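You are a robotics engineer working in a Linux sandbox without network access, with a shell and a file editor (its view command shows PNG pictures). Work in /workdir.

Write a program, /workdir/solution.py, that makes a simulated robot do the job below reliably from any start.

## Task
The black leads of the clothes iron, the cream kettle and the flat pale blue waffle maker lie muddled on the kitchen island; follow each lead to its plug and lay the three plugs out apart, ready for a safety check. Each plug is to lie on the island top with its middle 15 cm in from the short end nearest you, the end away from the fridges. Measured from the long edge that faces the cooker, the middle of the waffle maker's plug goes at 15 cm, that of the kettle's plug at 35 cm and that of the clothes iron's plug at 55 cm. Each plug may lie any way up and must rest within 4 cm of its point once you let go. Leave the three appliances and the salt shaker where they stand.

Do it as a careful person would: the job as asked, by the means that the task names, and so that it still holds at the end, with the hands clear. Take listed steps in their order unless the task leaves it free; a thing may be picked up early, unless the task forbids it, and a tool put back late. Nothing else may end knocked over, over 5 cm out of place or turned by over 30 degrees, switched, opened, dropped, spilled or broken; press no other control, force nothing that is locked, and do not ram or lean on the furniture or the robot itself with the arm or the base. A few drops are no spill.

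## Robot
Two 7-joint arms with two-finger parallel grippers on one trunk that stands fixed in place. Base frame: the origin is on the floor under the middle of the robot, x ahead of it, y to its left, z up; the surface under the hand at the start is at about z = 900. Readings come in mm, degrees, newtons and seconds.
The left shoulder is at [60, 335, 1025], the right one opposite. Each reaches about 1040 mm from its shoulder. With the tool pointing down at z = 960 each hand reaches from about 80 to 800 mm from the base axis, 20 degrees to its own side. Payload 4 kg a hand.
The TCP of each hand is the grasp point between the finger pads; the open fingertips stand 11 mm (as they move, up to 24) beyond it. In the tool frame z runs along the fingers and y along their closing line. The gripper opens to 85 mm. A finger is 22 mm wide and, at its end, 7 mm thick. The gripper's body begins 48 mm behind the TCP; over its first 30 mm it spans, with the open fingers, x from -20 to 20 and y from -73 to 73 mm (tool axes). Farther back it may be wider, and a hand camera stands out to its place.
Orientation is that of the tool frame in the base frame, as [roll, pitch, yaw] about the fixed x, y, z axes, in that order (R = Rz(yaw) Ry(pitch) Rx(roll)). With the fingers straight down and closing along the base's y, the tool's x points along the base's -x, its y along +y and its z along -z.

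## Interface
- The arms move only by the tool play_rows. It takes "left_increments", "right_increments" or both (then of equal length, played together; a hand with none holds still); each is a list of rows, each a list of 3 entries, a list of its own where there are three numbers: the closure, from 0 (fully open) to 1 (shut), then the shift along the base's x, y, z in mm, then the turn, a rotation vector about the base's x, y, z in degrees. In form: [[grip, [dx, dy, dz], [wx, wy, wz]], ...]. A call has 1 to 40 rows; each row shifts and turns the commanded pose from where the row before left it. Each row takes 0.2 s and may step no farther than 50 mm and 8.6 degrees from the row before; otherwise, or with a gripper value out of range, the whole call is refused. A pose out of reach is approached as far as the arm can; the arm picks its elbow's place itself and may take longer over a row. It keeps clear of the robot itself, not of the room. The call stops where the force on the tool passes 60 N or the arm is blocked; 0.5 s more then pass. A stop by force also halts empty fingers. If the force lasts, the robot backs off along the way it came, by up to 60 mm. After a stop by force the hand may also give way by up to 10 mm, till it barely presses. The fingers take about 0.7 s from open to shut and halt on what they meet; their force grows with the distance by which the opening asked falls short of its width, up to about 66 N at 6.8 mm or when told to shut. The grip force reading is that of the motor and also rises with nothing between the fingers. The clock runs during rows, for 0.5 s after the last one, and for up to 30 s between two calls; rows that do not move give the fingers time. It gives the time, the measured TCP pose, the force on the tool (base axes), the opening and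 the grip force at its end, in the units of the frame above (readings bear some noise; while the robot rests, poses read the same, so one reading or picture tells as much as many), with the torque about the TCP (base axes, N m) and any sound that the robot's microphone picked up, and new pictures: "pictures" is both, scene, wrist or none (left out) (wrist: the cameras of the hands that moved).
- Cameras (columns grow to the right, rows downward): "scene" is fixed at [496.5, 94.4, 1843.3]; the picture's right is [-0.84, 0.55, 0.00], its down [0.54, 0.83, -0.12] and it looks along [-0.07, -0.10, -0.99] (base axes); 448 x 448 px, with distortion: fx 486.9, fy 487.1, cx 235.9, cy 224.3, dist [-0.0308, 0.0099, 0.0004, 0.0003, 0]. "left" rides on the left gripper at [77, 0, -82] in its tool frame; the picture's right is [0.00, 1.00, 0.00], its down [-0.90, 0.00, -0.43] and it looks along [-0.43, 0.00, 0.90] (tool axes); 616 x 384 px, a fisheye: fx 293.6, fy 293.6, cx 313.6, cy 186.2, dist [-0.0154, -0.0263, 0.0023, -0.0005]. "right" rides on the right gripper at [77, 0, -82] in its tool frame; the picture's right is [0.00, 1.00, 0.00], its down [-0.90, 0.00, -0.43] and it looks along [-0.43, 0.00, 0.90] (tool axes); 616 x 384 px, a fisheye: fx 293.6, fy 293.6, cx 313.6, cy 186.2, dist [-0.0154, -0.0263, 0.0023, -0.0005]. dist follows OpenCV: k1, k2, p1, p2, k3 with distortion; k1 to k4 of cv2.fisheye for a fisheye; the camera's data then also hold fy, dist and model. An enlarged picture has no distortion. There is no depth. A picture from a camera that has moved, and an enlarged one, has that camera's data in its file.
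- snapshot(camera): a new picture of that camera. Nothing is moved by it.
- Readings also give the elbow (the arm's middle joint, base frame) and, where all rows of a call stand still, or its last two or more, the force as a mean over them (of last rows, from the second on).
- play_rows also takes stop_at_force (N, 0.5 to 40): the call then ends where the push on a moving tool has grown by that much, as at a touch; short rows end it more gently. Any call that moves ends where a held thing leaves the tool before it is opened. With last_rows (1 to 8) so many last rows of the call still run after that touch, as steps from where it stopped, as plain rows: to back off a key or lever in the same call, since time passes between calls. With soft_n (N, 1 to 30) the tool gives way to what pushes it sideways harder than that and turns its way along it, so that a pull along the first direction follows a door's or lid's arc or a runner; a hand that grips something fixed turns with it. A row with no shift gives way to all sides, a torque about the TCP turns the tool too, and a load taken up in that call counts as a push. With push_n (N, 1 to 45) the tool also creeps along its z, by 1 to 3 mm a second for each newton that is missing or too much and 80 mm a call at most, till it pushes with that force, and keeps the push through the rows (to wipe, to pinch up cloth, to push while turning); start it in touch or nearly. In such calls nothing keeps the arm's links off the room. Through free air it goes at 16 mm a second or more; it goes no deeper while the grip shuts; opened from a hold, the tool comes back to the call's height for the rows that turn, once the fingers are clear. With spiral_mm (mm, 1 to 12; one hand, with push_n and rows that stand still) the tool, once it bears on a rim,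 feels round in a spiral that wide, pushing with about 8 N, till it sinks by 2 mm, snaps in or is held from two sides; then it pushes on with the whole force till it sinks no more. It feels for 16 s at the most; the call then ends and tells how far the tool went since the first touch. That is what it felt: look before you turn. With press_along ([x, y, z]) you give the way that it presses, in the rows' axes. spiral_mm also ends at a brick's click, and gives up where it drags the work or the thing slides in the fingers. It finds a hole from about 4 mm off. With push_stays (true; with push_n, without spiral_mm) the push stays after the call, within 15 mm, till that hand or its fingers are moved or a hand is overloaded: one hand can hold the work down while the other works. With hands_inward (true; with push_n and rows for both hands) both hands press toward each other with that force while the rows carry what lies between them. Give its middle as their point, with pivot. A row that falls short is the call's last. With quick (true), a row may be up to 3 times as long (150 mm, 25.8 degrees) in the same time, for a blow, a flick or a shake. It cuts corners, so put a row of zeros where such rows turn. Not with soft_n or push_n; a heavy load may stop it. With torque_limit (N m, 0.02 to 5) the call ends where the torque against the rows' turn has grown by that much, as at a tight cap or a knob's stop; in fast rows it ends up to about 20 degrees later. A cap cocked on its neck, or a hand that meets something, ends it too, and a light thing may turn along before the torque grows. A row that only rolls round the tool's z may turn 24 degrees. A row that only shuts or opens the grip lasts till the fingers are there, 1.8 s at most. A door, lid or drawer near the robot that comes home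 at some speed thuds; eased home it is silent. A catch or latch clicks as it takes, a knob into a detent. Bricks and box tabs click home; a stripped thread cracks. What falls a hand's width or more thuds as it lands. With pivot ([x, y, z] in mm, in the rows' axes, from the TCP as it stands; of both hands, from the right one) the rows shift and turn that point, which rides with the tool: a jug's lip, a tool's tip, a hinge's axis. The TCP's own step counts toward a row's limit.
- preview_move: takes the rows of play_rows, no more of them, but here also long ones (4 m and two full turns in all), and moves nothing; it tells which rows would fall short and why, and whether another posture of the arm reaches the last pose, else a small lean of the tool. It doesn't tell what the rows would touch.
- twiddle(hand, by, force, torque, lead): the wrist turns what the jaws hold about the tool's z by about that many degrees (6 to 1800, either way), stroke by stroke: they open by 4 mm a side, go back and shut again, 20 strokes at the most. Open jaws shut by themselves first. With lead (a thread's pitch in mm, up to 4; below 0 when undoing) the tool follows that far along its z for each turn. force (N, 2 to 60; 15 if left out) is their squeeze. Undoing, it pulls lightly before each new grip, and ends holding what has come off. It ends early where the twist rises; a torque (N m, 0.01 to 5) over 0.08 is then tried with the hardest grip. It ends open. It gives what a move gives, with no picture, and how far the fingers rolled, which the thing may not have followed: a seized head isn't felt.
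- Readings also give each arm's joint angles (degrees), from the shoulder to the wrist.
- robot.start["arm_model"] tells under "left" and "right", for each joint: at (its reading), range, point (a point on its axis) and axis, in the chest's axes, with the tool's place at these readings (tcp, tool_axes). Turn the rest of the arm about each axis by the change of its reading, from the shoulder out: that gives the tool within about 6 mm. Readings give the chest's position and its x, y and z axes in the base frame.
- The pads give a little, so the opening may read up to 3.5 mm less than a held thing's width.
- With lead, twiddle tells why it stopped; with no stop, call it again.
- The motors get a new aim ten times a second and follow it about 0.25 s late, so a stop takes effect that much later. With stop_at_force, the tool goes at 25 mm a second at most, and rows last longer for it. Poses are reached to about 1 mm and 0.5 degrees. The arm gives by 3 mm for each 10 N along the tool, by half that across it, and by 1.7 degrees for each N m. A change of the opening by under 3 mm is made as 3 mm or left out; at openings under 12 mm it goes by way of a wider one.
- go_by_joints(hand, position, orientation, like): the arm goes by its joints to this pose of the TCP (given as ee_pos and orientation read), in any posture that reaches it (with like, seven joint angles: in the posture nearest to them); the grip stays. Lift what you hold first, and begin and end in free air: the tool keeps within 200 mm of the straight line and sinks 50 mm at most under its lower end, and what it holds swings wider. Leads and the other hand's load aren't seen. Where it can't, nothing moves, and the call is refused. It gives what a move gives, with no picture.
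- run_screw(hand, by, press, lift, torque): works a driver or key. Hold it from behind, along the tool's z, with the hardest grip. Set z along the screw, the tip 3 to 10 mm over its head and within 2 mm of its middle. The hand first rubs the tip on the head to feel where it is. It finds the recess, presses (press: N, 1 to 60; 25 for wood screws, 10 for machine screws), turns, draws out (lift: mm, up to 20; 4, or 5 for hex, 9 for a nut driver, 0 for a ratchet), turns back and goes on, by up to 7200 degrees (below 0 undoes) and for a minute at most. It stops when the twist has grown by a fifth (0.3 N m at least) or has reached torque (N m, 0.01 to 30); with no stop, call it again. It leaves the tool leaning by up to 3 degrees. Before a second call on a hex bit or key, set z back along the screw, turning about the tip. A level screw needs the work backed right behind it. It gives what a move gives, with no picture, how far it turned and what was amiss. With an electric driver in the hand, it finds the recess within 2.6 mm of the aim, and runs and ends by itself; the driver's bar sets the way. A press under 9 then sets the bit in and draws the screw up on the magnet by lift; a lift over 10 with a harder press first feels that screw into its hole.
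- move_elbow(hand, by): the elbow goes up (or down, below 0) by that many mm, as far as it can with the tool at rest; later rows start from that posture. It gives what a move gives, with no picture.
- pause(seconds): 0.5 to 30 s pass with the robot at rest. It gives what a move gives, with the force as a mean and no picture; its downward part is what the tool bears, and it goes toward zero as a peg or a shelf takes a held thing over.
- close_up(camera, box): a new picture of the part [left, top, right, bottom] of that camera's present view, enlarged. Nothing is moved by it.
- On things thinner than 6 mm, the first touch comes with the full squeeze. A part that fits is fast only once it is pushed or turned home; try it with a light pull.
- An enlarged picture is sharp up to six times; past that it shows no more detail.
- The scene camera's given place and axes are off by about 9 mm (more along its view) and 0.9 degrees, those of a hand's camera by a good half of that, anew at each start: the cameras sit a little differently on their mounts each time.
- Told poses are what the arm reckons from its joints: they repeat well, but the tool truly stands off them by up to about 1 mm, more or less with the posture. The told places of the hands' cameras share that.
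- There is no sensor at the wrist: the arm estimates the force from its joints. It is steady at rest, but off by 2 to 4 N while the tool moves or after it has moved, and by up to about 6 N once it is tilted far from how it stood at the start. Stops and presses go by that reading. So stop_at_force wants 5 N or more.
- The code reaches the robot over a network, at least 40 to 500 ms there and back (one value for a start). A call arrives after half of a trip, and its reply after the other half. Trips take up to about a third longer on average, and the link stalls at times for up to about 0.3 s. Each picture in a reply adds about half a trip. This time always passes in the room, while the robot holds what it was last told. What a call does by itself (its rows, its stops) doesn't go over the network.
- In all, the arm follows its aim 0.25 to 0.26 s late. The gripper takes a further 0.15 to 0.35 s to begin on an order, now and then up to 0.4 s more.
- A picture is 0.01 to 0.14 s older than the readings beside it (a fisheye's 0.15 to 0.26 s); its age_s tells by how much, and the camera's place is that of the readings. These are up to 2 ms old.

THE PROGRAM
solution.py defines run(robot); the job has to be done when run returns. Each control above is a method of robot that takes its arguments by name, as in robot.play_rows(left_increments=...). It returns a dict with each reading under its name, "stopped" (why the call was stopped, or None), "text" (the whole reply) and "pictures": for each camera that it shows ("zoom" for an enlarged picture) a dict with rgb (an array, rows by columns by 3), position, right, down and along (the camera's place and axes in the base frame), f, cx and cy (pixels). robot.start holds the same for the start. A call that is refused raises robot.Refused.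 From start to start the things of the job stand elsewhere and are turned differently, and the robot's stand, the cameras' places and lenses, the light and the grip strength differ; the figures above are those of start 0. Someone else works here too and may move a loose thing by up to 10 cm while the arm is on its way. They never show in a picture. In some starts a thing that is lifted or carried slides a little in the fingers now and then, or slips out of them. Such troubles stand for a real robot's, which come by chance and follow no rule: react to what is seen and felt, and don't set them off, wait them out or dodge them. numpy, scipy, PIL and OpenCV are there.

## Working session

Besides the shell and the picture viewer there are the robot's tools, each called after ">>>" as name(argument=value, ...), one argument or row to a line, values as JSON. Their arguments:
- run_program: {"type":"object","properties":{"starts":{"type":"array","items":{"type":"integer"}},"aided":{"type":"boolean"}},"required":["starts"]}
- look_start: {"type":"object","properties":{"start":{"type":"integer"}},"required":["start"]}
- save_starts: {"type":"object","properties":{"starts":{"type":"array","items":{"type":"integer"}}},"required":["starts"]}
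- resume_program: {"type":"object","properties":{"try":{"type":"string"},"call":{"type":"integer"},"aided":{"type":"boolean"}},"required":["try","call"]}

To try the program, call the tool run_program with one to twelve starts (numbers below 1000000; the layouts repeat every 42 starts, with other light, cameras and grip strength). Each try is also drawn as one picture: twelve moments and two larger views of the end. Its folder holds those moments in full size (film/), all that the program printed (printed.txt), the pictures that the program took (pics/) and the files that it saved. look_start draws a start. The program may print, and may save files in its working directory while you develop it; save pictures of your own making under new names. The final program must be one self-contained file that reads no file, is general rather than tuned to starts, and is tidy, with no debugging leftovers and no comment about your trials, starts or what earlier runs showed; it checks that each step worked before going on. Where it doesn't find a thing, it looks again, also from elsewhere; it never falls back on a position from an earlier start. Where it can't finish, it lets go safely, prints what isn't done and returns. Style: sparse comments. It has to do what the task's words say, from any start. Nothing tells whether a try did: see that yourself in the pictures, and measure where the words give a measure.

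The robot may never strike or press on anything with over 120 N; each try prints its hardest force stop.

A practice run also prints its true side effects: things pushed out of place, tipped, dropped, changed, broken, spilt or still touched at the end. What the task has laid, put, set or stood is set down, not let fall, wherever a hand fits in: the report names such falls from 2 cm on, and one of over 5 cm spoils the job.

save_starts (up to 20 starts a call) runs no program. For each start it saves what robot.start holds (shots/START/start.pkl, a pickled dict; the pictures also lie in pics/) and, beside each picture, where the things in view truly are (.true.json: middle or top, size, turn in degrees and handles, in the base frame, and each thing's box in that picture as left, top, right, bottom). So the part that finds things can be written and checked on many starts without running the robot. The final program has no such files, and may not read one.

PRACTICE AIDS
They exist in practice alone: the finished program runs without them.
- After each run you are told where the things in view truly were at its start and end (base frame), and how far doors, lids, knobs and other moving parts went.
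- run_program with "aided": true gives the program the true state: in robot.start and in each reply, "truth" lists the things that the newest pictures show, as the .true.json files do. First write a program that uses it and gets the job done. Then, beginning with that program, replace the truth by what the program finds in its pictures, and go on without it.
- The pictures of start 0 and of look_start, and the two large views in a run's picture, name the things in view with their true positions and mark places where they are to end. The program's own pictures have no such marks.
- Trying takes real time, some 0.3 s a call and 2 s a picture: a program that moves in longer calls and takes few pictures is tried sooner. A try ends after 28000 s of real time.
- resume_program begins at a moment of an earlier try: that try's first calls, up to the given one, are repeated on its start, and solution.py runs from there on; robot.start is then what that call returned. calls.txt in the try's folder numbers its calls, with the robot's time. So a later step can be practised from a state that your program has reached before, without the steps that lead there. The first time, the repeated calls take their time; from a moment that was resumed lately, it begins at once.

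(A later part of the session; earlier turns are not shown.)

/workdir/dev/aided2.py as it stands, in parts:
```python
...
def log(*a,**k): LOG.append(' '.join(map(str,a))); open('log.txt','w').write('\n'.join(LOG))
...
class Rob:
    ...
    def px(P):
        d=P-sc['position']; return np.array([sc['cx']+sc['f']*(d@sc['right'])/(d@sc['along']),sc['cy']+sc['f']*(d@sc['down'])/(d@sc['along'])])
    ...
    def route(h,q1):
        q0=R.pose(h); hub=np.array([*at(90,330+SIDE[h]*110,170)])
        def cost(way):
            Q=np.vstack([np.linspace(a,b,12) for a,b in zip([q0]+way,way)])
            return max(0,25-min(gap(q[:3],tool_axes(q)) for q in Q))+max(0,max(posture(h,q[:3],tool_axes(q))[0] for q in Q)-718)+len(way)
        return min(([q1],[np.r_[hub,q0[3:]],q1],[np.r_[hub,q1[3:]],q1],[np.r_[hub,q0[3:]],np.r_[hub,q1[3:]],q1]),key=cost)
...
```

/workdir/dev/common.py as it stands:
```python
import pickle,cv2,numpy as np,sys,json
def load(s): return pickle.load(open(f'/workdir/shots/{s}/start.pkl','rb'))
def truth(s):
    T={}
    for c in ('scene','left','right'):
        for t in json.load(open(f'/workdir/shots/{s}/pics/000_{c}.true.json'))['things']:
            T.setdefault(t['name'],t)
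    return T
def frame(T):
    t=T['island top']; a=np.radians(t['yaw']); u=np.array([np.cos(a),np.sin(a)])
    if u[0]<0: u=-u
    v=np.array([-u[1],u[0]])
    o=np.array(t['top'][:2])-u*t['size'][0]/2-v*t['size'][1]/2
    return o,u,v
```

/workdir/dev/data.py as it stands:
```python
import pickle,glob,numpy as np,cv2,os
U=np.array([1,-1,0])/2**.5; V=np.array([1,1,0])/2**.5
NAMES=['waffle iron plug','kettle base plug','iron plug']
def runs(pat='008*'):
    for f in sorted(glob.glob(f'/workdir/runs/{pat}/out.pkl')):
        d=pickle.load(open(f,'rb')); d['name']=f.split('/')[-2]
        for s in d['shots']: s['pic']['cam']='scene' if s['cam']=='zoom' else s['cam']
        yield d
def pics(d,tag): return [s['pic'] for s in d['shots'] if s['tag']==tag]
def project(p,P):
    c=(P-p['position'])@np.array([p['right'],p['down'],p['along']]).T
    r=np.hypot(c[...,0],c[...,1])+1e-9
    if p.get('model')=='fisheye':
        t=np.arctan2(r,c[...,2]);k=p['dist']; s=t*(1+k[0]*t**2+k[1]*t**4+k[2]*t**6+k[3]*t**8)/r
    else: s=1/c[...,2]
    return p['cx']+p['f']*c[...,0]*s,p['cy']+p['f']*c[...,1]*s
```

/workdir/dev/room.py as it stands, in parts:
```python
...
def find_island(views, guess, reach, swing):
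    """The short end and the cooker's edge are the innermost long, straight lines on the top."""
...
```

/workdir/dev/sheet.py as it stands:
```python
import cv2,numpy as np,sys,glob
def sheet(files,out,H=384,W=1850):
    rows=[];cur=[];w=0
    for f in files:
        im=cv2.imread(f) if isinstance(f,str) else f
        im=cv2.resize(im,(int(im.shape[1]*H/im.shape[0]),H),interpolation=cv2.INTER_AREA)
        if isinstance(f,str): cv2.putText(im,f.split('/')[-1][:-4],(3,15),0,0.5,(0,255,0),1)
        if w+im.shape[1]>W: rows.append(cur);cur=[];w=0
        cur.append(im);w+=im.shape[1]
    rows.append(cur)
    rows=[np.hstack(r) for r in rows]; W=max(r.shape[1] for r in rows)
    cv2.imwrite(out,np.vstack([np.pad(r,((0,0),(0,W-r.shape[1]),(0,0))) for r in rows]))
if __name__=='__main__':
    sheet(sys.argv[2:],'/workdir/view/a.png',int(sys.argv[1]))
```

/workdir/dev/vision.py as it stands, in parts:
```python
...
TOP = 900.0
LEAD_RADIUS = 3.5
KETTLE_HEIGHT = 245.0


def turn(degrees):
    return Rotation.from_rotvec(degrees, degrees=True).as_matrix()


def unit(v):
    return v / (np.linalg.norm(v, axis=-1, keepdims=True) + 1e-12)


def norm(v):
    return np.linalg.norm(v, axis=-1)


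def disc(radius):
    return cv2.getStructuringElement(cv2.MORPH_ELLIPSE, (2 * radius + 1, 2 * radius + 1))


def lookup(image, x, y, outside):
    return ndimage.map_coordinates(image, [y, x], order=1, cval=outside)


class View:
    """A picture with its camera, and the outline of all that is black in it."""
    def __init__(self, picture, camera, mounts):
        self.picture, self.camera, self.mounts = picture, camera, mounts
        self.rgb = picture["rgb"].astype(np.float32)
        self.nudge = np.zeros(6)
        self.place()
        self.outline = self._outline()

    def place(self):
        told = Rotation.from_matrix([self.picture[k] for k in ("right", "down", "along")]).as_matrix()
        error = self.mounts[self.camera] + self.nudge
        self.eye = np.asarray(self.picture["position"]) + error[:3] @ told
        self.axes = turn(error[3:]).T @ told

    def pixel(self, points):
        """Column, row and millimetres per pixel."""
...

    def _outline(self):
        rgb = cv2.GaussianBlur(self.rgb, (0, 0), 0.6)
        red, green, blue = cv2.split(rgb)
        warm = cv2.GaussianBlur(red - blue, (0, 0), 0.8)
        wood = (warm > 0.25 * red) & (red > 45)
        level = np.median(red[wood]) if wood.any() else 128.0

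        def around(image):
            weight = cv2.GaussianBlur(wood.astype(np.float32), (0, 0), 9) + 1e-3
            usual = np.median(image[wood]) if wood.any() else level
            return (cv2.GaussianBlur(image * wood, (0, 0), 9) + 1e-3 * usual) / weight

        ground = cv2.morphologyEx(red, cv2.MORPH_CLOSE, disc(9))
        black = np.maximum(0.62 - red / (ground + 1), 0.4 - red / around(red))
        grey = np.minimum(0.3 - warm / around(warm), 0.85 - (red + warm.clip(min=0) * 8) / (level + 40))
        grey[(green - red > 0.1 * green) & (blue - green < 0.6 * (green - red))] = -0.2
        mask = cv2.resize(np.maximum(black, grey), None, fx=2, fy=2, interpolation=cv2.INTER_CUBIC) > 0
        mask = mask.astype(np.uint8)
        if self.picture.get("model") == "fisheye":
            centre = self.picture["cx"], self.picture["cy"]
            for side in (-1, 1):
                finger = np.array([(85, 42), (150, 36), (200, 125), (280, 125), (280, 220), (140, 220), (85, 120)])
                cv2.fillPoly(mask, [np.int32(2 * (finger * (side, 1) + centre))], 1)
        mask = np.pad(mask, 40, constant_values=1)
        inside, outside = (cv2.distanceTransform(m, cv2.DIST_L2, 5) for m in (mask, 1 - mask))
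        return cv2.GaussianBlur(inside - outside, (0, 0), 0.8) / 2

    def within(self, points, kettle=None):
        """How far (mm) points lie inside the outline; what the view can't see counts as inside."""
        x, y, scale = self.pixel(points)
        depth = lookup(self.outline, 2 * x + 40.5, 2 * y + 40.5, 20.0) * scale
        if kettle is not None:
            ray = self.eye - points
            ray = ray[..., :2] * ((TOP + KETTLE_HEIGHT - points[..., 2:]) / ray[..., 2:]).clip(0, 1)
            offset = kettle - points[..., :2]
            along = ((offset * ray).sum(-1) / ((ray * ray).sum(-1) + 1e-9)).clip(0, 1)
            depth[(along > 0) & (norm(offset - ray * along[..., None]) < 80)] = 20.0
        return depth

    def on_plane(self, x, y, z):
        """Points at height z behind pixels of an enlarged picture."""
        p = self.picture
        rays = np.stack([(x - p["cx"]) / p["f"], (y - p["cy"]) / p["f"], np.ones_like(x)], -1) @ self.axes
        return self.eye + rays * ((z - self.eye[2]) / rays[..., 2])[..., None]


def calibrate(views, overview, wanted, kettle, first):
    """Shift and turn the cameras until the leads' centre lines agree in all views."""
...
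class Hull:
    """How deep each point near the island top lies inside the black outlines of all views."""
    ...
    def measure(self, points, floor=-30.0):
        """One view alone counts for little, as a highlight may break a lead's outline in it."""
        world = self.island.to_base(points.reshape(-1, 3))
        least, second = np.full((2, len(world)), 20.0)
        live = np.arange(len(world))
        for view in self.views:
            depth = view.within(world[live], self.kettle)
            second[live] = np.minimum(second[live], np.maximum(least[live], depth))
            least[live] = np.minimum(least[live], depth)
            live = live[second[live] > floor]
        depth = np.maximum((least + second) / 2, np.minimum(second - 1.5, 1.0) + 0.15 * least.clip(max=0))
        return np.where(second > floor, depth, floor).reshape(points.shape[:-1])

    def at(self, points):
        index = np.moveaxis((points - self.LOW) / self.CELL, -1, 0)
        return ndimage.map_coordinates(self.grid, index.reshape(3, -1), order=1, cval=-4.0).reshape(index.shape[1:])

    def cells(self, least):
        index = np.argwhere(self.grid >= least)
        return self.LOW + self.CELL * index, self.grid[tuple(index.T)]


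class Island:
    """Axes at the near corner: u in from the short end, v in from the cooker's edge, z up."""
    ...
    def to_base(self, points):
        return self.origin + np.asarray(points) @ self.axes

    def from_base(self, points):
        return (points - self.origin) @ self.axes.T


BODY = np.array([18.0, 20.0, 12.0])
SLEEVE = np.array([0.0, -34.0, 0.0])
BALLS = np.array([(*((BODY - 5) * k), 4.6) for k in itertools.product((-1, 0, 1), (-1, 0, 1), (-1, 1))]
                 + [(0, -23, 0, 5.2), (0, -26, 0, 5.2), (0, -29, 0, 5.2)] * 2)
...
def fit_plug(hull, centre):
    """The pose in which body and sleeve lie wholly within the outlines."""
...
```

```bash
cd /workdir/dev; python - <<'E'
s=open('vision.py').read()
old=s[s.index("        self.outline = self._outline()"):s.index("    def place(self):")]
s=s.replace(old,"""        self._classify()

""")
old=s[s.index("    def _outline(self):"):s.index("    def within(self")]
new='''    def _classify(self):
        """Colours are judged against the wood, so that light and colour cast drop out."""
        rgb = cv2.GaussianBlur(self.rgb, (0, 0), 0.6)
        red, _, blue = cv2.split(rgb)
        warm = cv2.GaussianBlur(red - blue, (0, 0), 0.8)
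        wood = (warm > 0.25 * red) & (red > 45)
        wood.flat[0] = True
        usual = np.median(rgb[wood], 0)
        r, g, b = cv2.split(np.log((cv2.GaussianBlur(rgb, (0, 0), 0.8) + 3) / (usual + 3)))
        self.blue = ((g - r > 0.3) & (2 * g - r - b > 0.065) & (g > -0.5)).astype(np.float32)
        self.cream = ((b > 0.45) & (b - r > 0.25) & (g - r < 0.36)).astype(np.float32)

        def around(image):
            weight = cv2.GaussianBlur(wood.astype(np.float32), (0, 0), 9) + 1e-3
            return (cv2.GaussianBlur(image * wood, (0, 0), 9) + 1e-3 * np.median(image[wood])) / weight

        black = np.maximum(0.62 - red / (cv2.morphologyEx(red, cv2.MORPH_CLOSE, disc(9)) + 1), 0.4 - red / around(red))
        grey = np.minimum(0.3 - warm / around(warm), 0.85 - (red + warm.clip(min=0) * 8) / (usual[0] + 40))
        grey[cv2.dilate(cv2.morphologyEx(self.blue, cv2.MORPH_OPEN, disc(1)), disc(2)) > 0] = -0.2
        mask = (cv2.resize(np.maximum(black, grey), None, fx=2, fy=2, interpolation=cv2.INTER_CUBIC) > 0).astype(np.uint8)
        self.open = np.ones_like(red)
        if self.picture.get("model") == "fisheye":
            for side in (-1, 1):
                cv2.fillPoly(self.open, [np.int32(FINGER * (side, 1) + (self.picture["cx"], self.picture["cy"]))], 0)
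        self.black = mask[::2, ::2] * self.open
        mask = np.pad(mask | (self.open.repeat(2, 0).repeat(2, 1) == 0), 40, constant_values=1)
        inside, outside = (cv2.distanceTransform(m, cv2.DIST_L2, 5) for m in (mask, 1 - mask))
        self.outline = cv2.GaussianBlur(inside - outside, (0, 0), 0.8) / 2

    def shows(self, kind, points):
        x, y, _ = self.pixel(points)
        return lookup(getattr(self, kind), x, y, 0.0)

'''
s=s.replace(old,new).replace("KETTLE_HEIGHT = 245.0\n","KETTLE_HEIGHT = 245.0\nFINGER = np.array([(85, 42), (150, 36), (200, 125), (280, 125), (280, 220), (140, 220), (85, 120)])\n")
old=s[s.index("    def within(self"):s.index("    def on_plane")]
new='''    def behind(self, kettle, points):
        ray = self.eye - points
        ray = ray[..., :2] * ((TOP + KETTLE_HEIGHT - points[..., 2:]) / ray[..., 2:]).clip(0, 1)
        offset = kettle - points[..., :2]
        along = ((offset * ray).sum(-1) / ((ray * ray).sum(-1) + 1e-9)).clip(0, 1)
        return (along > 0) & (norm(offset - ray * along[..., None]) < 80)

    def within(self, points, kettle=None):
        """How far (mm) points lie inside the outline; what the view can't see counts as inside."""
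        x, y, scale = self.pixel(points)
        depth = lookup(self.outline, 2 * x + 40.5, 2 * y + 40.5, 20.0) * scale
        return depth if kettle is None else np.where(self.behind(kettle, points), 20.0, depth)

'''
s=s.replace(old,new)
open('vision.py','w').write(s)
E
cat >> room.py <<'E'


def circle(count):
    angles = np.linspace(0, 2 * np.pi, count, endpoint=False)
    return np.column_stack([np.cos(angles), np.sin(angles), np.zeros(count)])


def grid(*axes):
    return np.stack(np.meshgrid(*axes, indexing="ij"), -1).astype(float)


def find_kettle(views, guess, reach):
    """The axis of the circle along which the cream body meets the black base, and how plain that is."""
    centre, ring = np.array([*guess, TOP]), circle(36)
    for reach, step, band in ((reach, 6, 8), (8, 1, 4)):
        centres = centre + grid(*[np.arange(-reach, reach + 1, step)] * 2, [0]).reshape(-1, 3)
        score = np.zeros(len(centres))
        for view in views:
            facing = ring[ring @ unit(view.eye - centre) > -0.15]
            cream = view.shows("cream", centres[:, None] + (78 - band) * facing + (0, 0, 30 + band))
            score += (cream * view.shows("black", centres[:, None] + (78 + band) * facing + (0, 0, 30 - band))).sum(1)
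        centre = centres[score >= 0.97 * score.max()].mean(0)
    return centre[:2], score.max()


def kettle_points(views, kettle):
    """Points on the body, the black handle and the spout opposite it."""
    ring, heights = circle(36), grid([0], [0], np.arange(10, KETTLE_HEIGHT, 12)).reshape(-1, 1, 3) + (*kettle, TOP)
    grip = heights[8:15] + 125 * ring
    handle = ring[sum(2 * v.shows("black", grip) - v.shows("open", grip) for v in views).sum(0).argmax()]
    parts = [heights + 79 * ring, heights[:2] + 90 * ring, heights[-1] + 40 * ring]
    parts += [heights[4:] + r * turn([0, 0, a]) @ handle for r in (100, 120, 140) for a in (-10, 0, 10)]
    parts += [heights[-5:] - r * handle for r in (95, 110)]
    return np.vstack([part.reshape(-1, 3) for part in parts])


def find_blue(views, island, kettle):
    """Points that fill the waffle maker, and the other blue things (the iron)."""
    points = island.to_base(grid(np.arange(100, 560, 5), np.arange(-20, 720, 5), np.arange(15, 130, 10)))
    seen, blue = np.zeros((2, *points.shape[:-1]))
    for view in views:
        clear = view.shows("open", points) * ~view.behind(kettle, points)
        seen += clear * (1 - 0.7 * view.shows("black", points))
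        blue += clear * view.shows("blue", points)
    solid = np.logical_and.accumulate((blue > 1.5) & (blue > seen - 0.9), 2)
    labels, count = ndimage.label(ndimage.binary_opening(solid[..., 2], iterations=2))
    if not count:
        return None
    largest = labels == np.bincount(labels[labels > 0]).argmax()
    return points[solid & largest[..., None]], points[solid & ((labels > 0) & ~largest)[..., None]]
E
cat > t7.py <<'E'
from common import *
from data import *
from room import *
from sheet import sheet
import time
e=[]
for s in range(42):
    st=load(s); T=truth(s)
    O=np.array(T['island top']['top'])-630*U-351*V if 'island top' in T else np.array([*T['kettle base']['centre'][:2],900])-419*U-336*V
    m={c:np.zeros(6) for c in('scene','left','right')}
    vs=[View(st['pictures'][c],c,m) for c in ['scene']]; t=time.time()
    q,I=find_island(vs[:1],Island((250,-100),-45),150,15)
    k,q=find_kettle(vs,I.to_base([420,350,0])[:2],240)
    e.append('%d:%s %d'%(s,I.from_base(np.r_[k,0])[:2].round().astype(int)-[419,336],q))
print(*e,time.time()-t)
out=[]
for d in runs():
    O=d['O']; m={c:np.zeros(6) for c in('scene','left','right')}
    sc=View(pics(d,'park')[0],'scene',m); q,I=find_island([sc],Island((250,-100),-45),150,15); k,_=find_kettle([sc],I.to_base([420,350,0])[:2],240)
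    vs=[View(p,p['cam'],m) for p in pics(d,'s0')]
    def wanted(P):
        p=I.from_base(P); return (p[...,0]>25)&(p[...,0]<380)&(p[...,1]>30)&(p[...,1]<670)&(norm(P[...,:2]-k)>115)
    c=calibrate(vs,vs[-2],wanted,k,True); sc.place(); t=time.time()
    q2,I2=find_island(vs[:-1]+[sc],I,70,3); t1=time.time(); k2,q3=find_kettle(vs,k,50); w,o=find_blue(vs[:-1]+[sc],I2,k2); kp=kettle_points(vs[:-1]+[sc],k2)
    print(d['name'][9:],I.from_base(O).round()[:2],'%.2f'%q2,I2.from_base(O).round(1)[:2],round(I2.heading,1),(k2-d['truths']['s0']['kettle base']['centre'][:2]).round(1),int(q3),'%.1f %.1f'%(t1-t,time.time()-t1))
    im=np.zeros((300,380,3),'u1')
    for P,col in((w,(1,.5,0)),(o,(0,1,0)),(kp,(0,0,1))):
        for p in I2.from_base(P[np.argsort(P[:,2])]): cv2.circle(im,(int(p[1]/2+10),int(p[0]/2)),2,tuple(float(x)*min(255,60+p[2]*1.5) for x in col),-1)
    out.append(im[140:])
sheet(out,'/workdir/view/a.png',160,1600)
E
python t7.py
```

```text
0:[ 2 -4] 15 1:[-1 -2] 13 2:[6 5] 13 3:[ 0 -4] 12 4:[ 1 -3] 19 5:[-1 -5] 21 6:[-2  2] 12 7:[ 1 -4] 15 8:[ 1 -2] 13 9:[1 0] 20 10:[7 2] 19 11:[1 2] 20 12:[-3  0] 21 13:[1 0] 17 14:[5 1] 15 15:[5 5] 19 16:[4 6] 16 17:[6 4] 19 18:[8 9] 15 19:[ 3 -1] 18 20:[5 4] 20 21:[ 7 13] 16 22:[14  6] 12 23:[ 7 -1] 11 24:[3 3] 15 25:[7 0] 16 26:[  1 -73] 21 27:[-3 -2] 16 28:[16 12] 13 29:[-2 -1] 16 30:[-1  2] 19 31:[16  7] 11 32:[1 1] 13 33:[4 2] 18 34:[10  8] 19 35:[2 4] 16 36:[8 1] 16 37:[2 2] 21 38:[3 6] 19 39:[ 0 -1] 21 40:[ 2 15] 19 41:[7 7] 19 0.23178887367248535
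22 [3. 3.] 0.55 [7.7 1.7] -45.5 [-0.2 -1.8] 92 0.4 0.5
23 [-6. -6.] 0.63 [4.4 1.3] -45.5 [-0.4 -4.7] 97 0.4 0.5
24 [14. 25.] 0.43 [ 5.  -3.3] -45.5 [-2.6 -0. ] 122 0.4 0.5
26 [ 17. -12.] 0.66 [1.2 5. ] -44.8 [-0.2 -2. ] 129 0.4 0.5
29 [-2. -0.] 0.67 [3.3 4.6] -45.0 [-0.8 -1.1] 117 0.4 0.5
32 [19. 11.] 0.63 [2.5 5.4] -44.8 [-1.7 -1.4] 120 0.4 0.5
38 [14. 16.] 0.60 [2.9 3.3] -45.0 [-1.2  0.4] 106 0.4 0.5
4 [ 8. -8.] 0.55 [6.  3.6] -45.0 [1.7 2.9] 109 0.4 0.5
```

View /workdir/view/a.png

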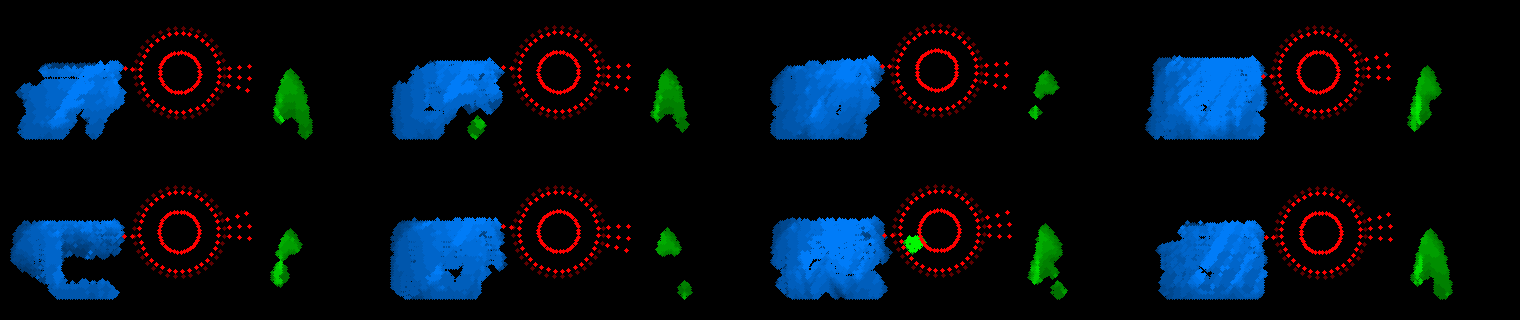

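```bash
cd /workdir/dev; python - <<'E'
s=open('vision.py').read()
s=s.replace("""        self.cream = (""","""        self.wood = ((b - r < 0.3) & (g > -0.9)).astype(np.float32)
        self.cream = (""")
open('vision.py','w').write(s)
s=open('room.py').read()
old=s[s.index("    seen, blue = np.zeros"):s.index("    labels, count")]
s=s.replace(old,'''    wood, blue = (sum(v.shows(kind, points) for v in views) for kind in ("wood", "blue"))
    solid = np.logical_and.accumulate(wood < 0.9, 2) & (blue[..., :3].min(2) > 1.5)[..., None]
''').replace("def find_blue(views, island, kettle):","def find_blue(views, island, kettle):").replace("    labels, count = ndimage.label(ndimage.binary_opening(solid[..., 2], iterations=2))","    labels, count = ndimage.label(ndimage.binary_opening(solid[..., 2] & (norm(points[:, :, 0, :2] - kettle) > 95)))")
open('room.py','w').write(s)
s=open('t7.py').read()
s=s.replace("range(42)","range(1)").replace("I2.from_base(O).round(1)[:2]","I2.from_base(O+150*U+150*V).round(1)[:2]-150,I2.from_base(O+150*U+550*V).round(1)[:2]-[150,550]")
open('t7.py','w').write(s)
E
python t7.py
cat > t10.py <<'E'
from data import *
from room import *
from sheet import sheet
G=grid(np.arange(-30,30.1,1),np.arange(-50,30.1,1),np.arange(-36,24.1,1)); acc=[]
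for d in runs():
    O=d['O']; isl=Island(O[:2],-45); mounts={c:np.zeros(6) for c in('scene','left','right')}
    for tag in [t for t in d['truths'] if t[0]=='s'][:4:3]:
        T=d['truths'][tag]; K=np.array(T['kettle base']['centre'][:2]); k=isl.from_base(np.r_[K,0])[:2]
        wanted=lambda P:((P-O)@U>15)&((P-O)@U<380)&((P-O)@V>20)&((P-O)@V<680)&(norm(P[...,:2]-K)>110)
        vs=[View(p,p['cam'],mounts) for p in pics(d,tag)]; calibrate(vs,vs[-2],wanted,K,tag=='s0'); H=Hull(vs[::-1],isl,K)
        for n in NAMES:
            c=isl.from_base(np.array(T[n]['centre'])); p=fit_plug(H,c+[0,0,8]); ax=isl.axes.T@p.axes
            if abs((np.degrees(np.arctan2(ax[1,0],ax[0,0]))-T[n]['yaw']+180)%360-180)<8 and abs(np.degrees(np.arccos(ax[2,2]))-T[n]['tilt'])<10:
                acc.append(H.measure(p.points(G)).astype('f2'))
A=np.array(acc,'f4'); print(len(A)); out=[]
for q in (15,50):
  M=np.percentile(A,q,axis=0)
  for sl in (M[30],M[:,50],M[:,:,36],M[:,:,42]):
    im=cv2.applyColorMap(np.clip((sl.T[::-1]+4)*14,0,255).astype('u1'),cv2.COLORMAP_TURBO); im[abs(sl.T[::-1])<.5]=255
    out.append(cv2.resize(im,None,fx=4,fy=4,interpolation=0))
  f=lambda a,x:(x[a>0].min(),x[a>0].max())
  print('x',f(M[:,50,36],G[:,0,0,0]),'y',f(M[42,:,36],G[0,:,0,1]),'z',f(M[30,62,:],G[0,0,:,2]),f(M[30,38,:],G[0,0,:,2]),'sleeve',[(y,f(M[30,50+y,:],G[0,0,:,2]),M[30,50+y].max().round(1)) for y in(-24,-28,-32,-36,-40)])
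  print([M[tuple((b[:3]+[30,50,36]).astype(int))].round(1).item() for b in BALLS[:21]])
sheet(out,'/workdir/view/b.png',240,1200)
E
python t10.py
```

```text
0:[ 2 -4] 15 0.23903393745422363
22 [3. 3.] 0.55 [6.4 3. ] [2.9 3. ] -45.5 [-0.2 -1.8] 92 0.4 0.2
23 [-6. -6.] 0.63 [3.1 2.6] [-0.4  2.6] -45.5 [-0.4 -4.7] 97 0.4 0.2
24 [14. 25.] 0.43 [ 3.6 -2. ] [ 0.2 -2. ] -45.5 [-2.6 -0. ] 122 0.4 0.2
26 [ 17. -12.] 0.66 [1.8 4.3] [3.6 4.3] -44.8 [-0.2 -2. ] 129 0.4 0.2
29 [-2. -0.] 0.67 [3.3 4.6] [3.3 4.6] -45.0 [-0.8 -1.1] 117 0.4 0.2
32 [19. 11.] 0.63 [3.2 4.8] [4.9 4.8] -44.8 [-1.7 -1.4] 120 0.4 0.2
38 [14. 16.] 0.60 [2.9 3.3] [2.9 3.3] -45.0 [-1.2  0.4] 106 0.4 0.2
4 [ 8. -8.] 0.55 [6.  3.6] [6.  3.6] -45.0 [1.7 2.9] 109 0.4 0.3
41Traceback (most recent call last):
  File "/workdir/dev/t10.py", line 22, in <module>
    print('x',f(M[:,50,36],G[:,0,0,0]),'y',f(M[42,:,36],G[0,:,0,1]),'z',f(M[30,62,:],G[0,0,:,2]),f(M[30,38,:],G[0,0,:,2]),'sleeve',[(y,f(M[30,50+y,:],G[0,0,:,2]),M[30,50+y].max().round(1)) for y in(-24,-28,-32,-36,-40)])
                                                                                                                                       ~^^^^^^^^^^^^^^^^^^^^^^^^^
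  File "/workdir/dev/t10.py", line 21, in <lambda>
    f=lambda a,x:(x[a>0].min(),x[a>0].max())
                  ~~~~~~~~~~^^
    return umr_minimum(a, axis, None, out, keepdims, initial, where)
ValueError: zero-size array to reduction operation minimum which has no identity
```

View /workdir/view/b.png

```text
The path /workdir/view/b.png does not exist. Please provide a valid path.
```

View /workdir/view/a.png

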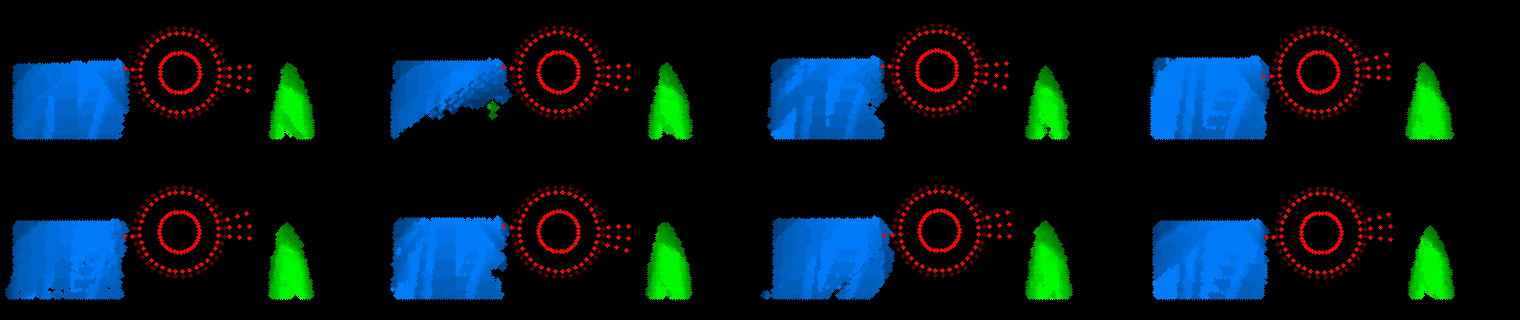

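```bash
cd /workdir/dev; sed -i 's/sum(v.shows(kind, points) for v in views)/sum(v.shows(kind, points) * ~v.behind(kettle, points) for v in views)/' room.py; sed -i 's/f=lambda a,x:(x\[a>0\].min(),x\[a>0\].max())/f=lambda a,x:(x[a>0].min().item(),x[a>0].max().item()) if (a>0).any() else None/; s/M\[30,50+y\].max().round(1))/round(M[30,50+y].max().item(),1))/; s/M\[tuple((b\[:3\]+\[30,50,36\]).astype(int))\].round(1).item()/round(M[tuple((b[:3]+[30,50,36]).astype(int))].item(),1)/' t10.py; python t10.py
```

```text
41
x (-16.0, 16.0) y (-17.0, 18.0) z (-13.0, 12.0) (-14.0, 12.0) sleeve [(-24, (-2.0, 5.0), 2.2), (-28, (-2.0, 4.0), 2.0), (-32, (-1.0, 4.0), 0.9), (-36, None, -1.5), (-40, None, -2.7)]
[1.6, 1.5, 2.2, 2.8, 0.8, 1.8, 2.9, 3.1, 7.8, 8.0, 2.8, 3.0, 1.1, 1.4, 2.0, 2.8, 1.1, 2.0, 2.0, 1.9, 1.5]
x (-17.0, 16.0) y (-18.0, 19.0) z (-15.0, 15.0) (-17.0, 16.0) sleeve [(-24, (-5.0, 8.0), 3.3), (-28, (-5.0, 7.0), 3.1), (-32, (-4.0, 7.0), 2.2), (-36, (1.0, 2.0), 0.2), (-40, None, -0.7)]
[2.1, 2.2, 2.9, 3.6, 1.8, 2.5, 4.0, 4.0, 11.0, 10.0, 3.6, 4.0, 1.9, 2.1, 3.0, 3.4, 2.1, 2.8, 3.5, 3.0, 2.7]
```

View /workdir/view/b.png

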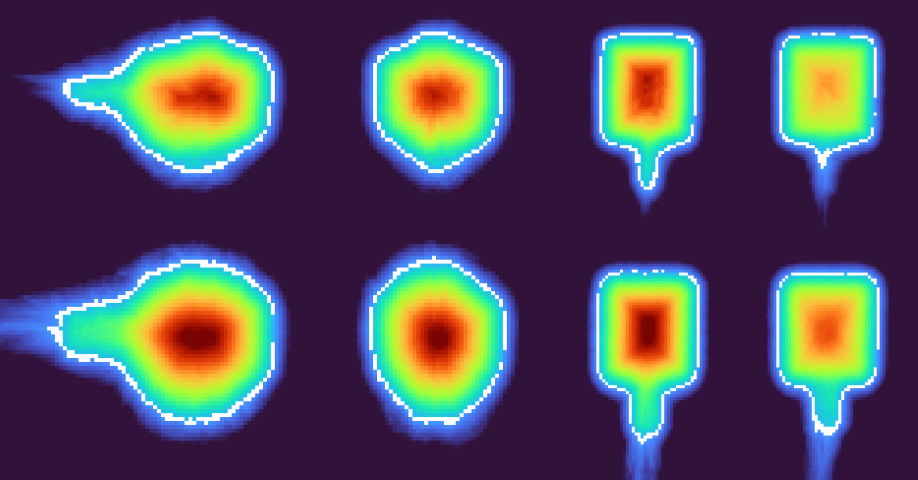

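```bash
cd /workdir/dev; python - <<'E'
s=open('vision.py').read()
s=s[:s.index("BODY = np.array")]
s=s.replace('''        return np.where(second > floor, depth, floor).reshape(points.shape[:-1])
''','''        return np.where(second > floor, depth, floor).reshape(points.shape[:-1])

    def witnesses(self, points):
        """In how many views the points lie near a black outline, not hidden or lost in a wide black patch."""
        world = self.island.to_base(points)
        return sum(view.within(world, self.kettle) < 19 for view in self.views)
''')
open('vision.py','w').write(s)
E
cat > leads.py <<'E'
from room import *

WIDTH = 700.0
BODY = np.array([18.0, 20.0, 11.5])
SLEEVE = np.array([0.0, -33.0, 1.0])
BALLS = np.array([(13 * x, 15 * y, 7 * z, 4.0 - 0.7 * (abs(x) + abs(y))) for x in (-1, 0, 1) for y in (-1, 0, 1) for z in (-1, 1)]
                 + [(0, y, 1, 3.4) for y in (-22, -24, -26, -28, -30)] + [(0, -34, 1, 1.5)])
STEP = 5.0
WAFFLE, KETTLE, IRON = range(3)


class Plug:
    """The body's centre and axes: x across, the sleeve along -y, z along the pins."""

    def __init__(self, centre, axes, misfit):
        self.centre, self.axes, self.misfit = centre, axes, misfit
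        self.lead = None

    def points(self, local):
        return self.centre + local @ self.axes.T

    def distance(self, points):
        return norm((np.abs((points - self.centre) @ self.axes) - BODY).clip(min=0))


def fit_plug(hull, centre):
    """Distinct poses in which body and sleeve lie within the outlines, the best first."""
    angles = [(roll, pitch, yaw) for roll in (0, -45, 45, 90) for pitch in range(-75, 90, 25) for yaw in range(0, 360, 20)]
    axes = Rotation.from_euler("yxz", angles, degrees=True).as_matrix()
    centres = np.tile(centre, (len(axes), 1))
    for keep, steps in ((200, 3), (60, 6), (60, 12)):
        for _ in range(steps):
            levers = BALLS[:, :3] @ axes.transpose(0, 2, 1)
            depth = hull.at((centres[:, None] + levers)[:, :, None] + np.vstack([np.zeros(3), np.eye(3)]) * 0.7)
            miss = (BALLS[:, 3] + 0.6 - depth[..., 0]).clip(min=0)
            slope = (depth[..., 1:] - depth[..., :1]) / 0.7 * (miss > 0)[..., None]
            rows = np.concatenate([slope, np.radians(np.cross(levers, slope))], -1)
            across = rows.transpose(0, 2, 1)
            step = np.linalg.solve(across @ rows + np.diag([1, 1, 1, 0.1, 0.1, 0.1]), across @ miss[..., None])[..., 0]
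            centres, axes = centres + step[:, :3], turn(step[:, 3:]) @ axes
        misfit = (miss ** 2).sum(1)
        best = np.argsort(misfit)[:keep]
        centres, axes, misfit = centres[best], axes[best], misfit[best]
    poses = []
    for c, a, m in zip(centres, axes, misfit):
        if m < 1.5 * misfit[0] + 25 and all(a[:, 1] @ pose.axes[:, 1] < 0.85 for pose in poses):
            poses.append(Plug(c, a if a[2, 2] > 0 else a * (-1, 1, -1), m))
    return poses[:4]


def find_plugs(hull, clear):
    points, depth = hull.cells(6.0)
    keep = (clear(points) > 12) & (points[:, 2] > 8) & (points[:, 2] < 70)
    points, depth = points[keep], depth[keep]
    keep = hull.witnesses(points) >= 4
    points, depth = points[keep], depth[keep]
    found = []
    for _ in range(9):
        if not len(points):
            break
        peak = points[depth.argmax()]
        poses = fit_plug(hull, points[(norm(points - peak) < 14) & (depth > depth.max() - 2.5)].mean(0))
        if poses[0].misfit < 150 and all(norm(poses[0].centre - other[0].centre) > 8 for other in found):
            found.append(poses)
        keep = (norm(points - peak) > 14) & (poses[0].distance(points) > 4)
        points, depth = points[keep], depth[keep]
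    return sorted(found, key=lambda poses: poses[0].misfit)[:5]


class Tracer:
    """Follows the leads from the plugs through the hull, and picks the set that explains most of what is seen."""

    TURNS = np.vstack([np.zeros((1, 3))] + [np.tan(np.radians(a)) * circle(n) for a, n in ((8, 6), (18, 8), (33, 8))])[:, :2]

    def __init__(self, hull, kettle, waffle):
        self.hull, self.kettle = hull, kettle
        self.waffle = spatial.cKDTree(waffle[waffle[:, 2] < waffle[:, 2].min() + 1, :2])
        self.plugs = find_plugs(hull, self.clear)
        self.cores = [poses[0] for poses in self.plugs if poses[0].misfit < self.plugs[0][0].misfit + 40]
        crest = (hull.grid > 0.3) & (hull.grid > ndimage.maximum_filter(hull.grid, 3) - 0.5)
        points = hull.LOW + hull.CELL * np.argwhere(crest & (ndimage.maximum_filter(hull.grid, 7) < 5.5))
        points = points[(self.clear(points) > 2) & (points[:, 2] > -1) & (hull.witnesses(points) >= 4)]
        for plug in self.cores:
            points = points[plug.distance(points) > 6]
        self.crest = spatial.cKDTree(points)
        marks = np.ones(len(points), bool)
        for i in np.argsort(-hull.at(points)):
            if marks[i]:
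                marks[self.crest.query_ball_point(points[i], STEP)] = False
                marks[i] = True
        self.marks = points[marks]

    def inland(self, points):
        u, v = points[..., 0], points[..., 1]
        return np.minimum.reduce([u, v, WIDTH - v, self.kettle[0] + 20 - u])

    def clear(self, points):
        """The distance from the appliances and from the rim of the place where the plugs lie."""
        kettle = norm(points[..., :2] - self.kettle) - np.where(points[..., 2] < 26, 90, 76)
        return np.minimum.reduce([self.inland(points), kettle, self.waffle.query(points[..., :2])[0]])

    def follow(self, paths, heading, cost):
        """Beam search; gives (cost, start, path) for the paths that reach each appliance."""
        start, ends, paths = np.arange(len(paths)), ([], [], []), paths[:, None]
        for count in range(200):
            side = unit(np.cross(heading, (0.01, 0.02, 1)))
            turns = self.TURNS @ np.stack([side, np.cross(heading, side)], 1)
            parent = np.repeat(np.arange(len(paths)), len(self.TURNS))
            heading, bend = unit(heading[:, None] + turns).reshape(-1, 3), np.arctan(norm(turns)).ravel()
            tip = paths[parent, -1] + STEP * heading
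            depth = self.hull.at(tip)
            cost = cost[parent] + 9 * bend ** 2 + 0.25 * (2.2 - depth).clip(min=0) ** 2 + 0.1 * (2.5 - tip[:, 2]).clip(min=0) ** 2
            cost += 0.3 * (self.crest.query(tip, distance_upper_bound=3.0)[0] > 3)
            radius = norm(tip[:, :2] - self.kettle)
            cost += np.minimum(90 - radius, np.maximum(25 - tip[:, 2], 80 - radius)).clip(min=0) ** 2 * 0.1
            for plug in self.cores:
                cost += 0.2 * (BODY - np.abs((tip - plug.centre) @ plug.axes)).min(1).clip(min=0) ** 2
            order = np.argsort(cost)
            order = order[(cost[order] < cost[order[0]] + 45) & (depth[order] > -3.5)]
            state = np.column_stack([tip[order] // 2.5, np.round(heading[order] * 4), start[parent[order]] % 4])
            order = order[np.sort(np.unique(state @ 173.0 ** np.arange(7)[::-1] if False else state, axis=0, return_index=True)[1])]
            cell = (tip[order] // 10) @ (1e4, 1e2, 1)
            by_cell = np.argsort(cell, kind="stable")
            rank = np.arange(len(cell)) - np.searchsorted(cell[by_cell], cell[by_cell])
            order = order[np.sort(by_cell[rank < 10])][:500]
            if count > 4:
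                order = order[norm(paths[parent[order], :-3] - tip[order, None]).min(1) > 5]
            if not len(order):
                break
            tip, heading, cost, start = tip[order], heading[order], cost[order], start[parent[order]]
            paths = np.concatenate([paths[parent[order]], tip[:, None]], 1)
            inward = (heading[:, :2] * unit(self.kettle - tip[:, :2])).sum(1)
            toward = self.waffle.query((tip + 8 * heading)[:, :2])[0]
            arrivals = ((toward < 3.6) & (tip[:, 2] < 50), (radius[order] < 93) & (tip[:, 2] < 20) & (inward > 0.7),
                        (self.inland(tip) < 0) & (count > 5))
            for kind, arrived in enumerate(arrivals):
                extra = (kind == KETTLE) * (30 * (1 - inward) + 0.04 * (tip[:, 2] - 11) ** 2)
                ends[kind].extend((cost[i] + extra[i], start[i], paths[i]) for i in np.flatnonzero(arrived)[:30])
            going = (self.inland(tip) > -12) & (radius[order] > 76) & (toward > 3.6)
            if not going.any():
                break
            paths, heading, cost, start = paths[going], heading[going], cost[going], start[going]
        return ends

    def distinct(self, ends):
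        """The cheapest path of each route, with the marks that it explains."""
        routes = []
        for cost, start, path in sorted(ends, key=lambda end: end[0] - 0.3 * len(end[2]))[:1500]:
            covered = spatial.cKDTree(path).query(self.marks, distance_upper_bound=4.6)[0] < 4.6
            if all(start != route[1] or (covered ^ route[3]).sum() > 5 for route in routes):
                routes.append((cost, start, path, covered))
            if len(routes) == 24:
                break
        return routes

    def solve(self):
        options = []
        for poses in self.plugs:
            ends = self.follow(np.array([p.points(SLEEVE) for p in poses]), np.array([-p.axes[:, 1] for p in poses]),
                               np.array([0.4 * p.misfit for p in poses]))
            options.append([self.distinct(e) for e in ends])
        rim = self.marks[(self.inland(self.marks) < 12)]
        through = [(0.0, 0, None, np.zeros(len(self.marks), bool))]
        if len(rim):
            starts = np.repeat(rim, 16, 0)
            through += self.distinct([(c, 0, p) for c, _, p in self.follow(starts, np.tile(circle(16), (len(rim), 1)), np.zeros(len(starts)))[IRON]])
        results = []
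        for picks in itertools.permutations(range(len(self.plugs)), 3):
            centres = np.array([self.plugs[i][0].centre for i in picks])
            sets = [options[i][kind] for kind, i in enumerate(picks)] + [through]
            if not all(sets) or spatial.distance.pdist(centres).min() < 22:
                continue
            covers = [np.array([route[3] for route in routes], np.float32) for routes in sets]
            index = np.ix_(*[range(len(routes)) for routes in sets])
            total = sum((np.array([route[0] for route in routes]) - 1.5 * cover.sum(1))[i] for routes, cover, i in zip(sets, covers, index))
            for a, b in itertools.combinations(range(4), 2):
                total = total + 2.5 * (covers[a] @ covers[b].T)[index[a], index[b]]
            best = np.unravel_index(total.argmin(), total.shape)
            plugs = []
            for i, routes, k in zip(picks, sets, best):
                pose = self.plugs[i][routes[k][1]]
                plugs.append(Plug(pose.centre, pose.axes, pose.misfit))
                plugs[-1].lead = routes[k][2]
            results.append((float(total.min()), plugs, through[best[3]][2]))
        return sorted(results, key=lambda result: result[0])
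E
sed -i 's/np.unique(state @ 173.0 \*\* np.arange(7)\[::-1\] if False else state, axis=0, return_index=True)/np.unique(state @ np.sqrt([2, 3, 5, 7, 11, 13, 17]), return_index=True)/' leads.py
cat > prep.py <<'E'
from data import *
from leads import *
import sys
os.makedirs('/tmp/h',exist_ok=True)
for d in runs(sys.argv[1]):
    O=d['O']; isl=Island(O[:2],-45); mounts={c:np.zeros(6) for c in('scene','left','right')}
    for tag in [t for t in d['truths'] if t[0]=='s'][:5]:
        T=d['truths'][tag]; K=np.array(T['kettle base']['centre'][:2])
        wanted=lambda P:((P-O)@U>15)&((P-O)@U<380)&((P-O)@V>20)&((P-O)@V<680)&(norm(P[...,:2]-K)>110)
        vs=[View(p,p['cam'],mounts) for p in pics(d,tag)]; calibrate(vs,vs[-2],wanted,K,tag=='s0')
        K,_=find_kettle(vs,K,18); w,_=find_blue(vs[:-1],isl,K)
        pickle.dump(dict(pics=pics(d,tag),mounts=mounts,nudges=[v.nudge for v in vs],O=O,K=K,w=isl.from_base(w),T=T,grid=Hull(vs[::-1],isl,K).grid.astype('f2')),open('/tmp/h/%s%s.pkl'%(d['name'][9:],tag),'wb'))
E
cat > t11.py <<'E'
from data import *
from leads import *
from sheet import sheet
import sys,time
def load(n):
    d=pickle.load(open(f'/tmp/h/{n}.pkl','rb')); isl=Island(d['O'][:2],-45)
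    vs=[View(p,p['cam'],d['mounts']) for p in d['pics']]
    for v,g in zip(vs,d['nudges']): v.nudge=g; v.place()
    H=Hull.__new__(Hull); H.views,H.island,H.kettle,H.grid=vs[::-1],isl,d['K'],d['grid'].astype('f4')
    return d,isl,vs,H
COL=[(255,160,0),(0,220,255),(255,0,255),(0,255,0)]
def draw(H,plugs,extra,name,marks=None,S=1.15):
    g=H.grid; z=g.argmax(2)*2-6; m=g.max(2)
    im=np.clip(60+z*2.5,0,255)[...,None]*np.clip((m+.5)/2,0,1)[...,None]*np.ones(3)
    im=cv2.resize(im.astype('u1'),None,fx=2*S,fy=2*S); px=lambda P:np.int32(((P[...,1::-1]+41)*S*8).round())
    if marks is not None:
        for p in marks: cv2.circle(im,px(p),8,(0,0,255),-1,shift=3)
    for p,c in zip(plugs,COL):
        cv2.polylines(im,[px(p.lead)],False,c,1,cv2.LINE_AA,3)
        cv2.polylines(im,[px(p.points(np.array([[0,-33,0],[0,-20,0],[18,-20,0],[18,20,0],[-18,20,0],[-18,-20,0],[0,-20,0.]])))],False,c,1,cv2.LINE_AA,3)
    if extra is not None: cv2.polylines(im,[px(extra)],False,COL[3],1,cv2.LINE_AA,3)
    im=im[int(130*S):int(460*S),int(110*S):int(640*S)].copy(); cv2.putText(im,name,(5,20),0,.7,(0,255,255),2); return im
if __name__=='__main__':
  out=[]
  for n in sys.argv[1:]:
    d,isl,vs,H=load(n); T=d['T']; t=time.time()
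    tr=Tracer(H,isl.from_base(np.r_[d['K'],0])[:2],d['w']); res=tr.solve(); msg=''
    if res:
        for p,nm in zip(res[0][1],NAMES):
            ax=isl.axes.T@p.axes; c=isl.to_base(p.centre)
            msg+='|m%d e%d y%d t%d/%d L%d '%(p.misfit,norm((c-T[nm]['centre'])[:2]),(np.degrees(np.arctan2(ax[1,0],ax[0,0]))-T[nm]['yaw']+180)%360-180,np.degrees(np.arccos(ax[2,2])),T[nm]['tilt'],5*len(p.lead))
    print(n,'%.0fs'%(time.time()-t),[int(p[0].misfit) for p in tr.plugs],[int(r[0]-res[0][0]) for r in res[1:3]],msg)
    out.append(draw(H,*(res[0][1:] if res else([],None)),n,tr.marks))
  sheet(out,'/workdir/view/a.png',379)
E
time python prep.py '008*'; python t11.py 4s0 22s0 23s0 24s0 26s0 29s0 32s0 38s0 29s1
```

```text
4s0 15s [0, 5, 15, 16, 17] [3, 5] |m15 e1 y-1 t0/2 L445 |m17 e2 y3 t6/1 L1000 |m5 e2 y0 t1/4 L305 
22s0 13s [0, 1, 5, 16, 17] [1, 2] |m16 e5 y1 t25/21 L425 |m17 e0 y0 t5/1 L320 |m0 e226 y-128 t30/25 L105 
23s0 15s [0, 0, 2, 10, 10] [16, 21] |m10 e4 y0 t7/8 L435 |m10 e3 y0 t6/6 L320 |m4 e222 y-57 t33/1 L740 
24s0 13s [8, 10, 11, 19, 26] [11, 20] |m26 e2 y0 t2/1 L420 |m11 e1 y0 t10/7 L320 |m8 e3 y-3 t5/2 L400 
26s0 14s [0, 0, 2, 2, 12] [4, 5] |m0 e189 y-170 t56/1 L105 |m2 e0 y0 t2/2 L320 |m12 e0 y-1 t3/0 L240 
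29s0 12s [0, 8, 8, 24, 122] [12, 48] |m8 e1 y0 t6/5 L440 |m24 e2 y0 t7/9 L320 |m8 e0 y0 t1/3 L390 
32s0 10s [0, 11, 13, 40, 120] [36, 65] |m40 e3 y26 t59/25 L440 |m13 e1 y-1 t7/1 L325 |m11 e1 y0 t6/7 L605 
38s0 14s [0, 0, 0, 2, 4] [0, 9] |m0 e141 y120 t62/0 L100 |m2 e256 y179 t73/0 L585 |m2 e183 y-156 t84/11 L40 
29s1 11s [0, 0, 10, 32, 34] [3, 4] |m35 e6 y-41 t86/29 L450 |m0 e314 y-67 t73/30 L105 |m10 e0 y0 t2/3 L390 
real	2m9.843s
user	3m13.315s
sys	0m9.348s
```

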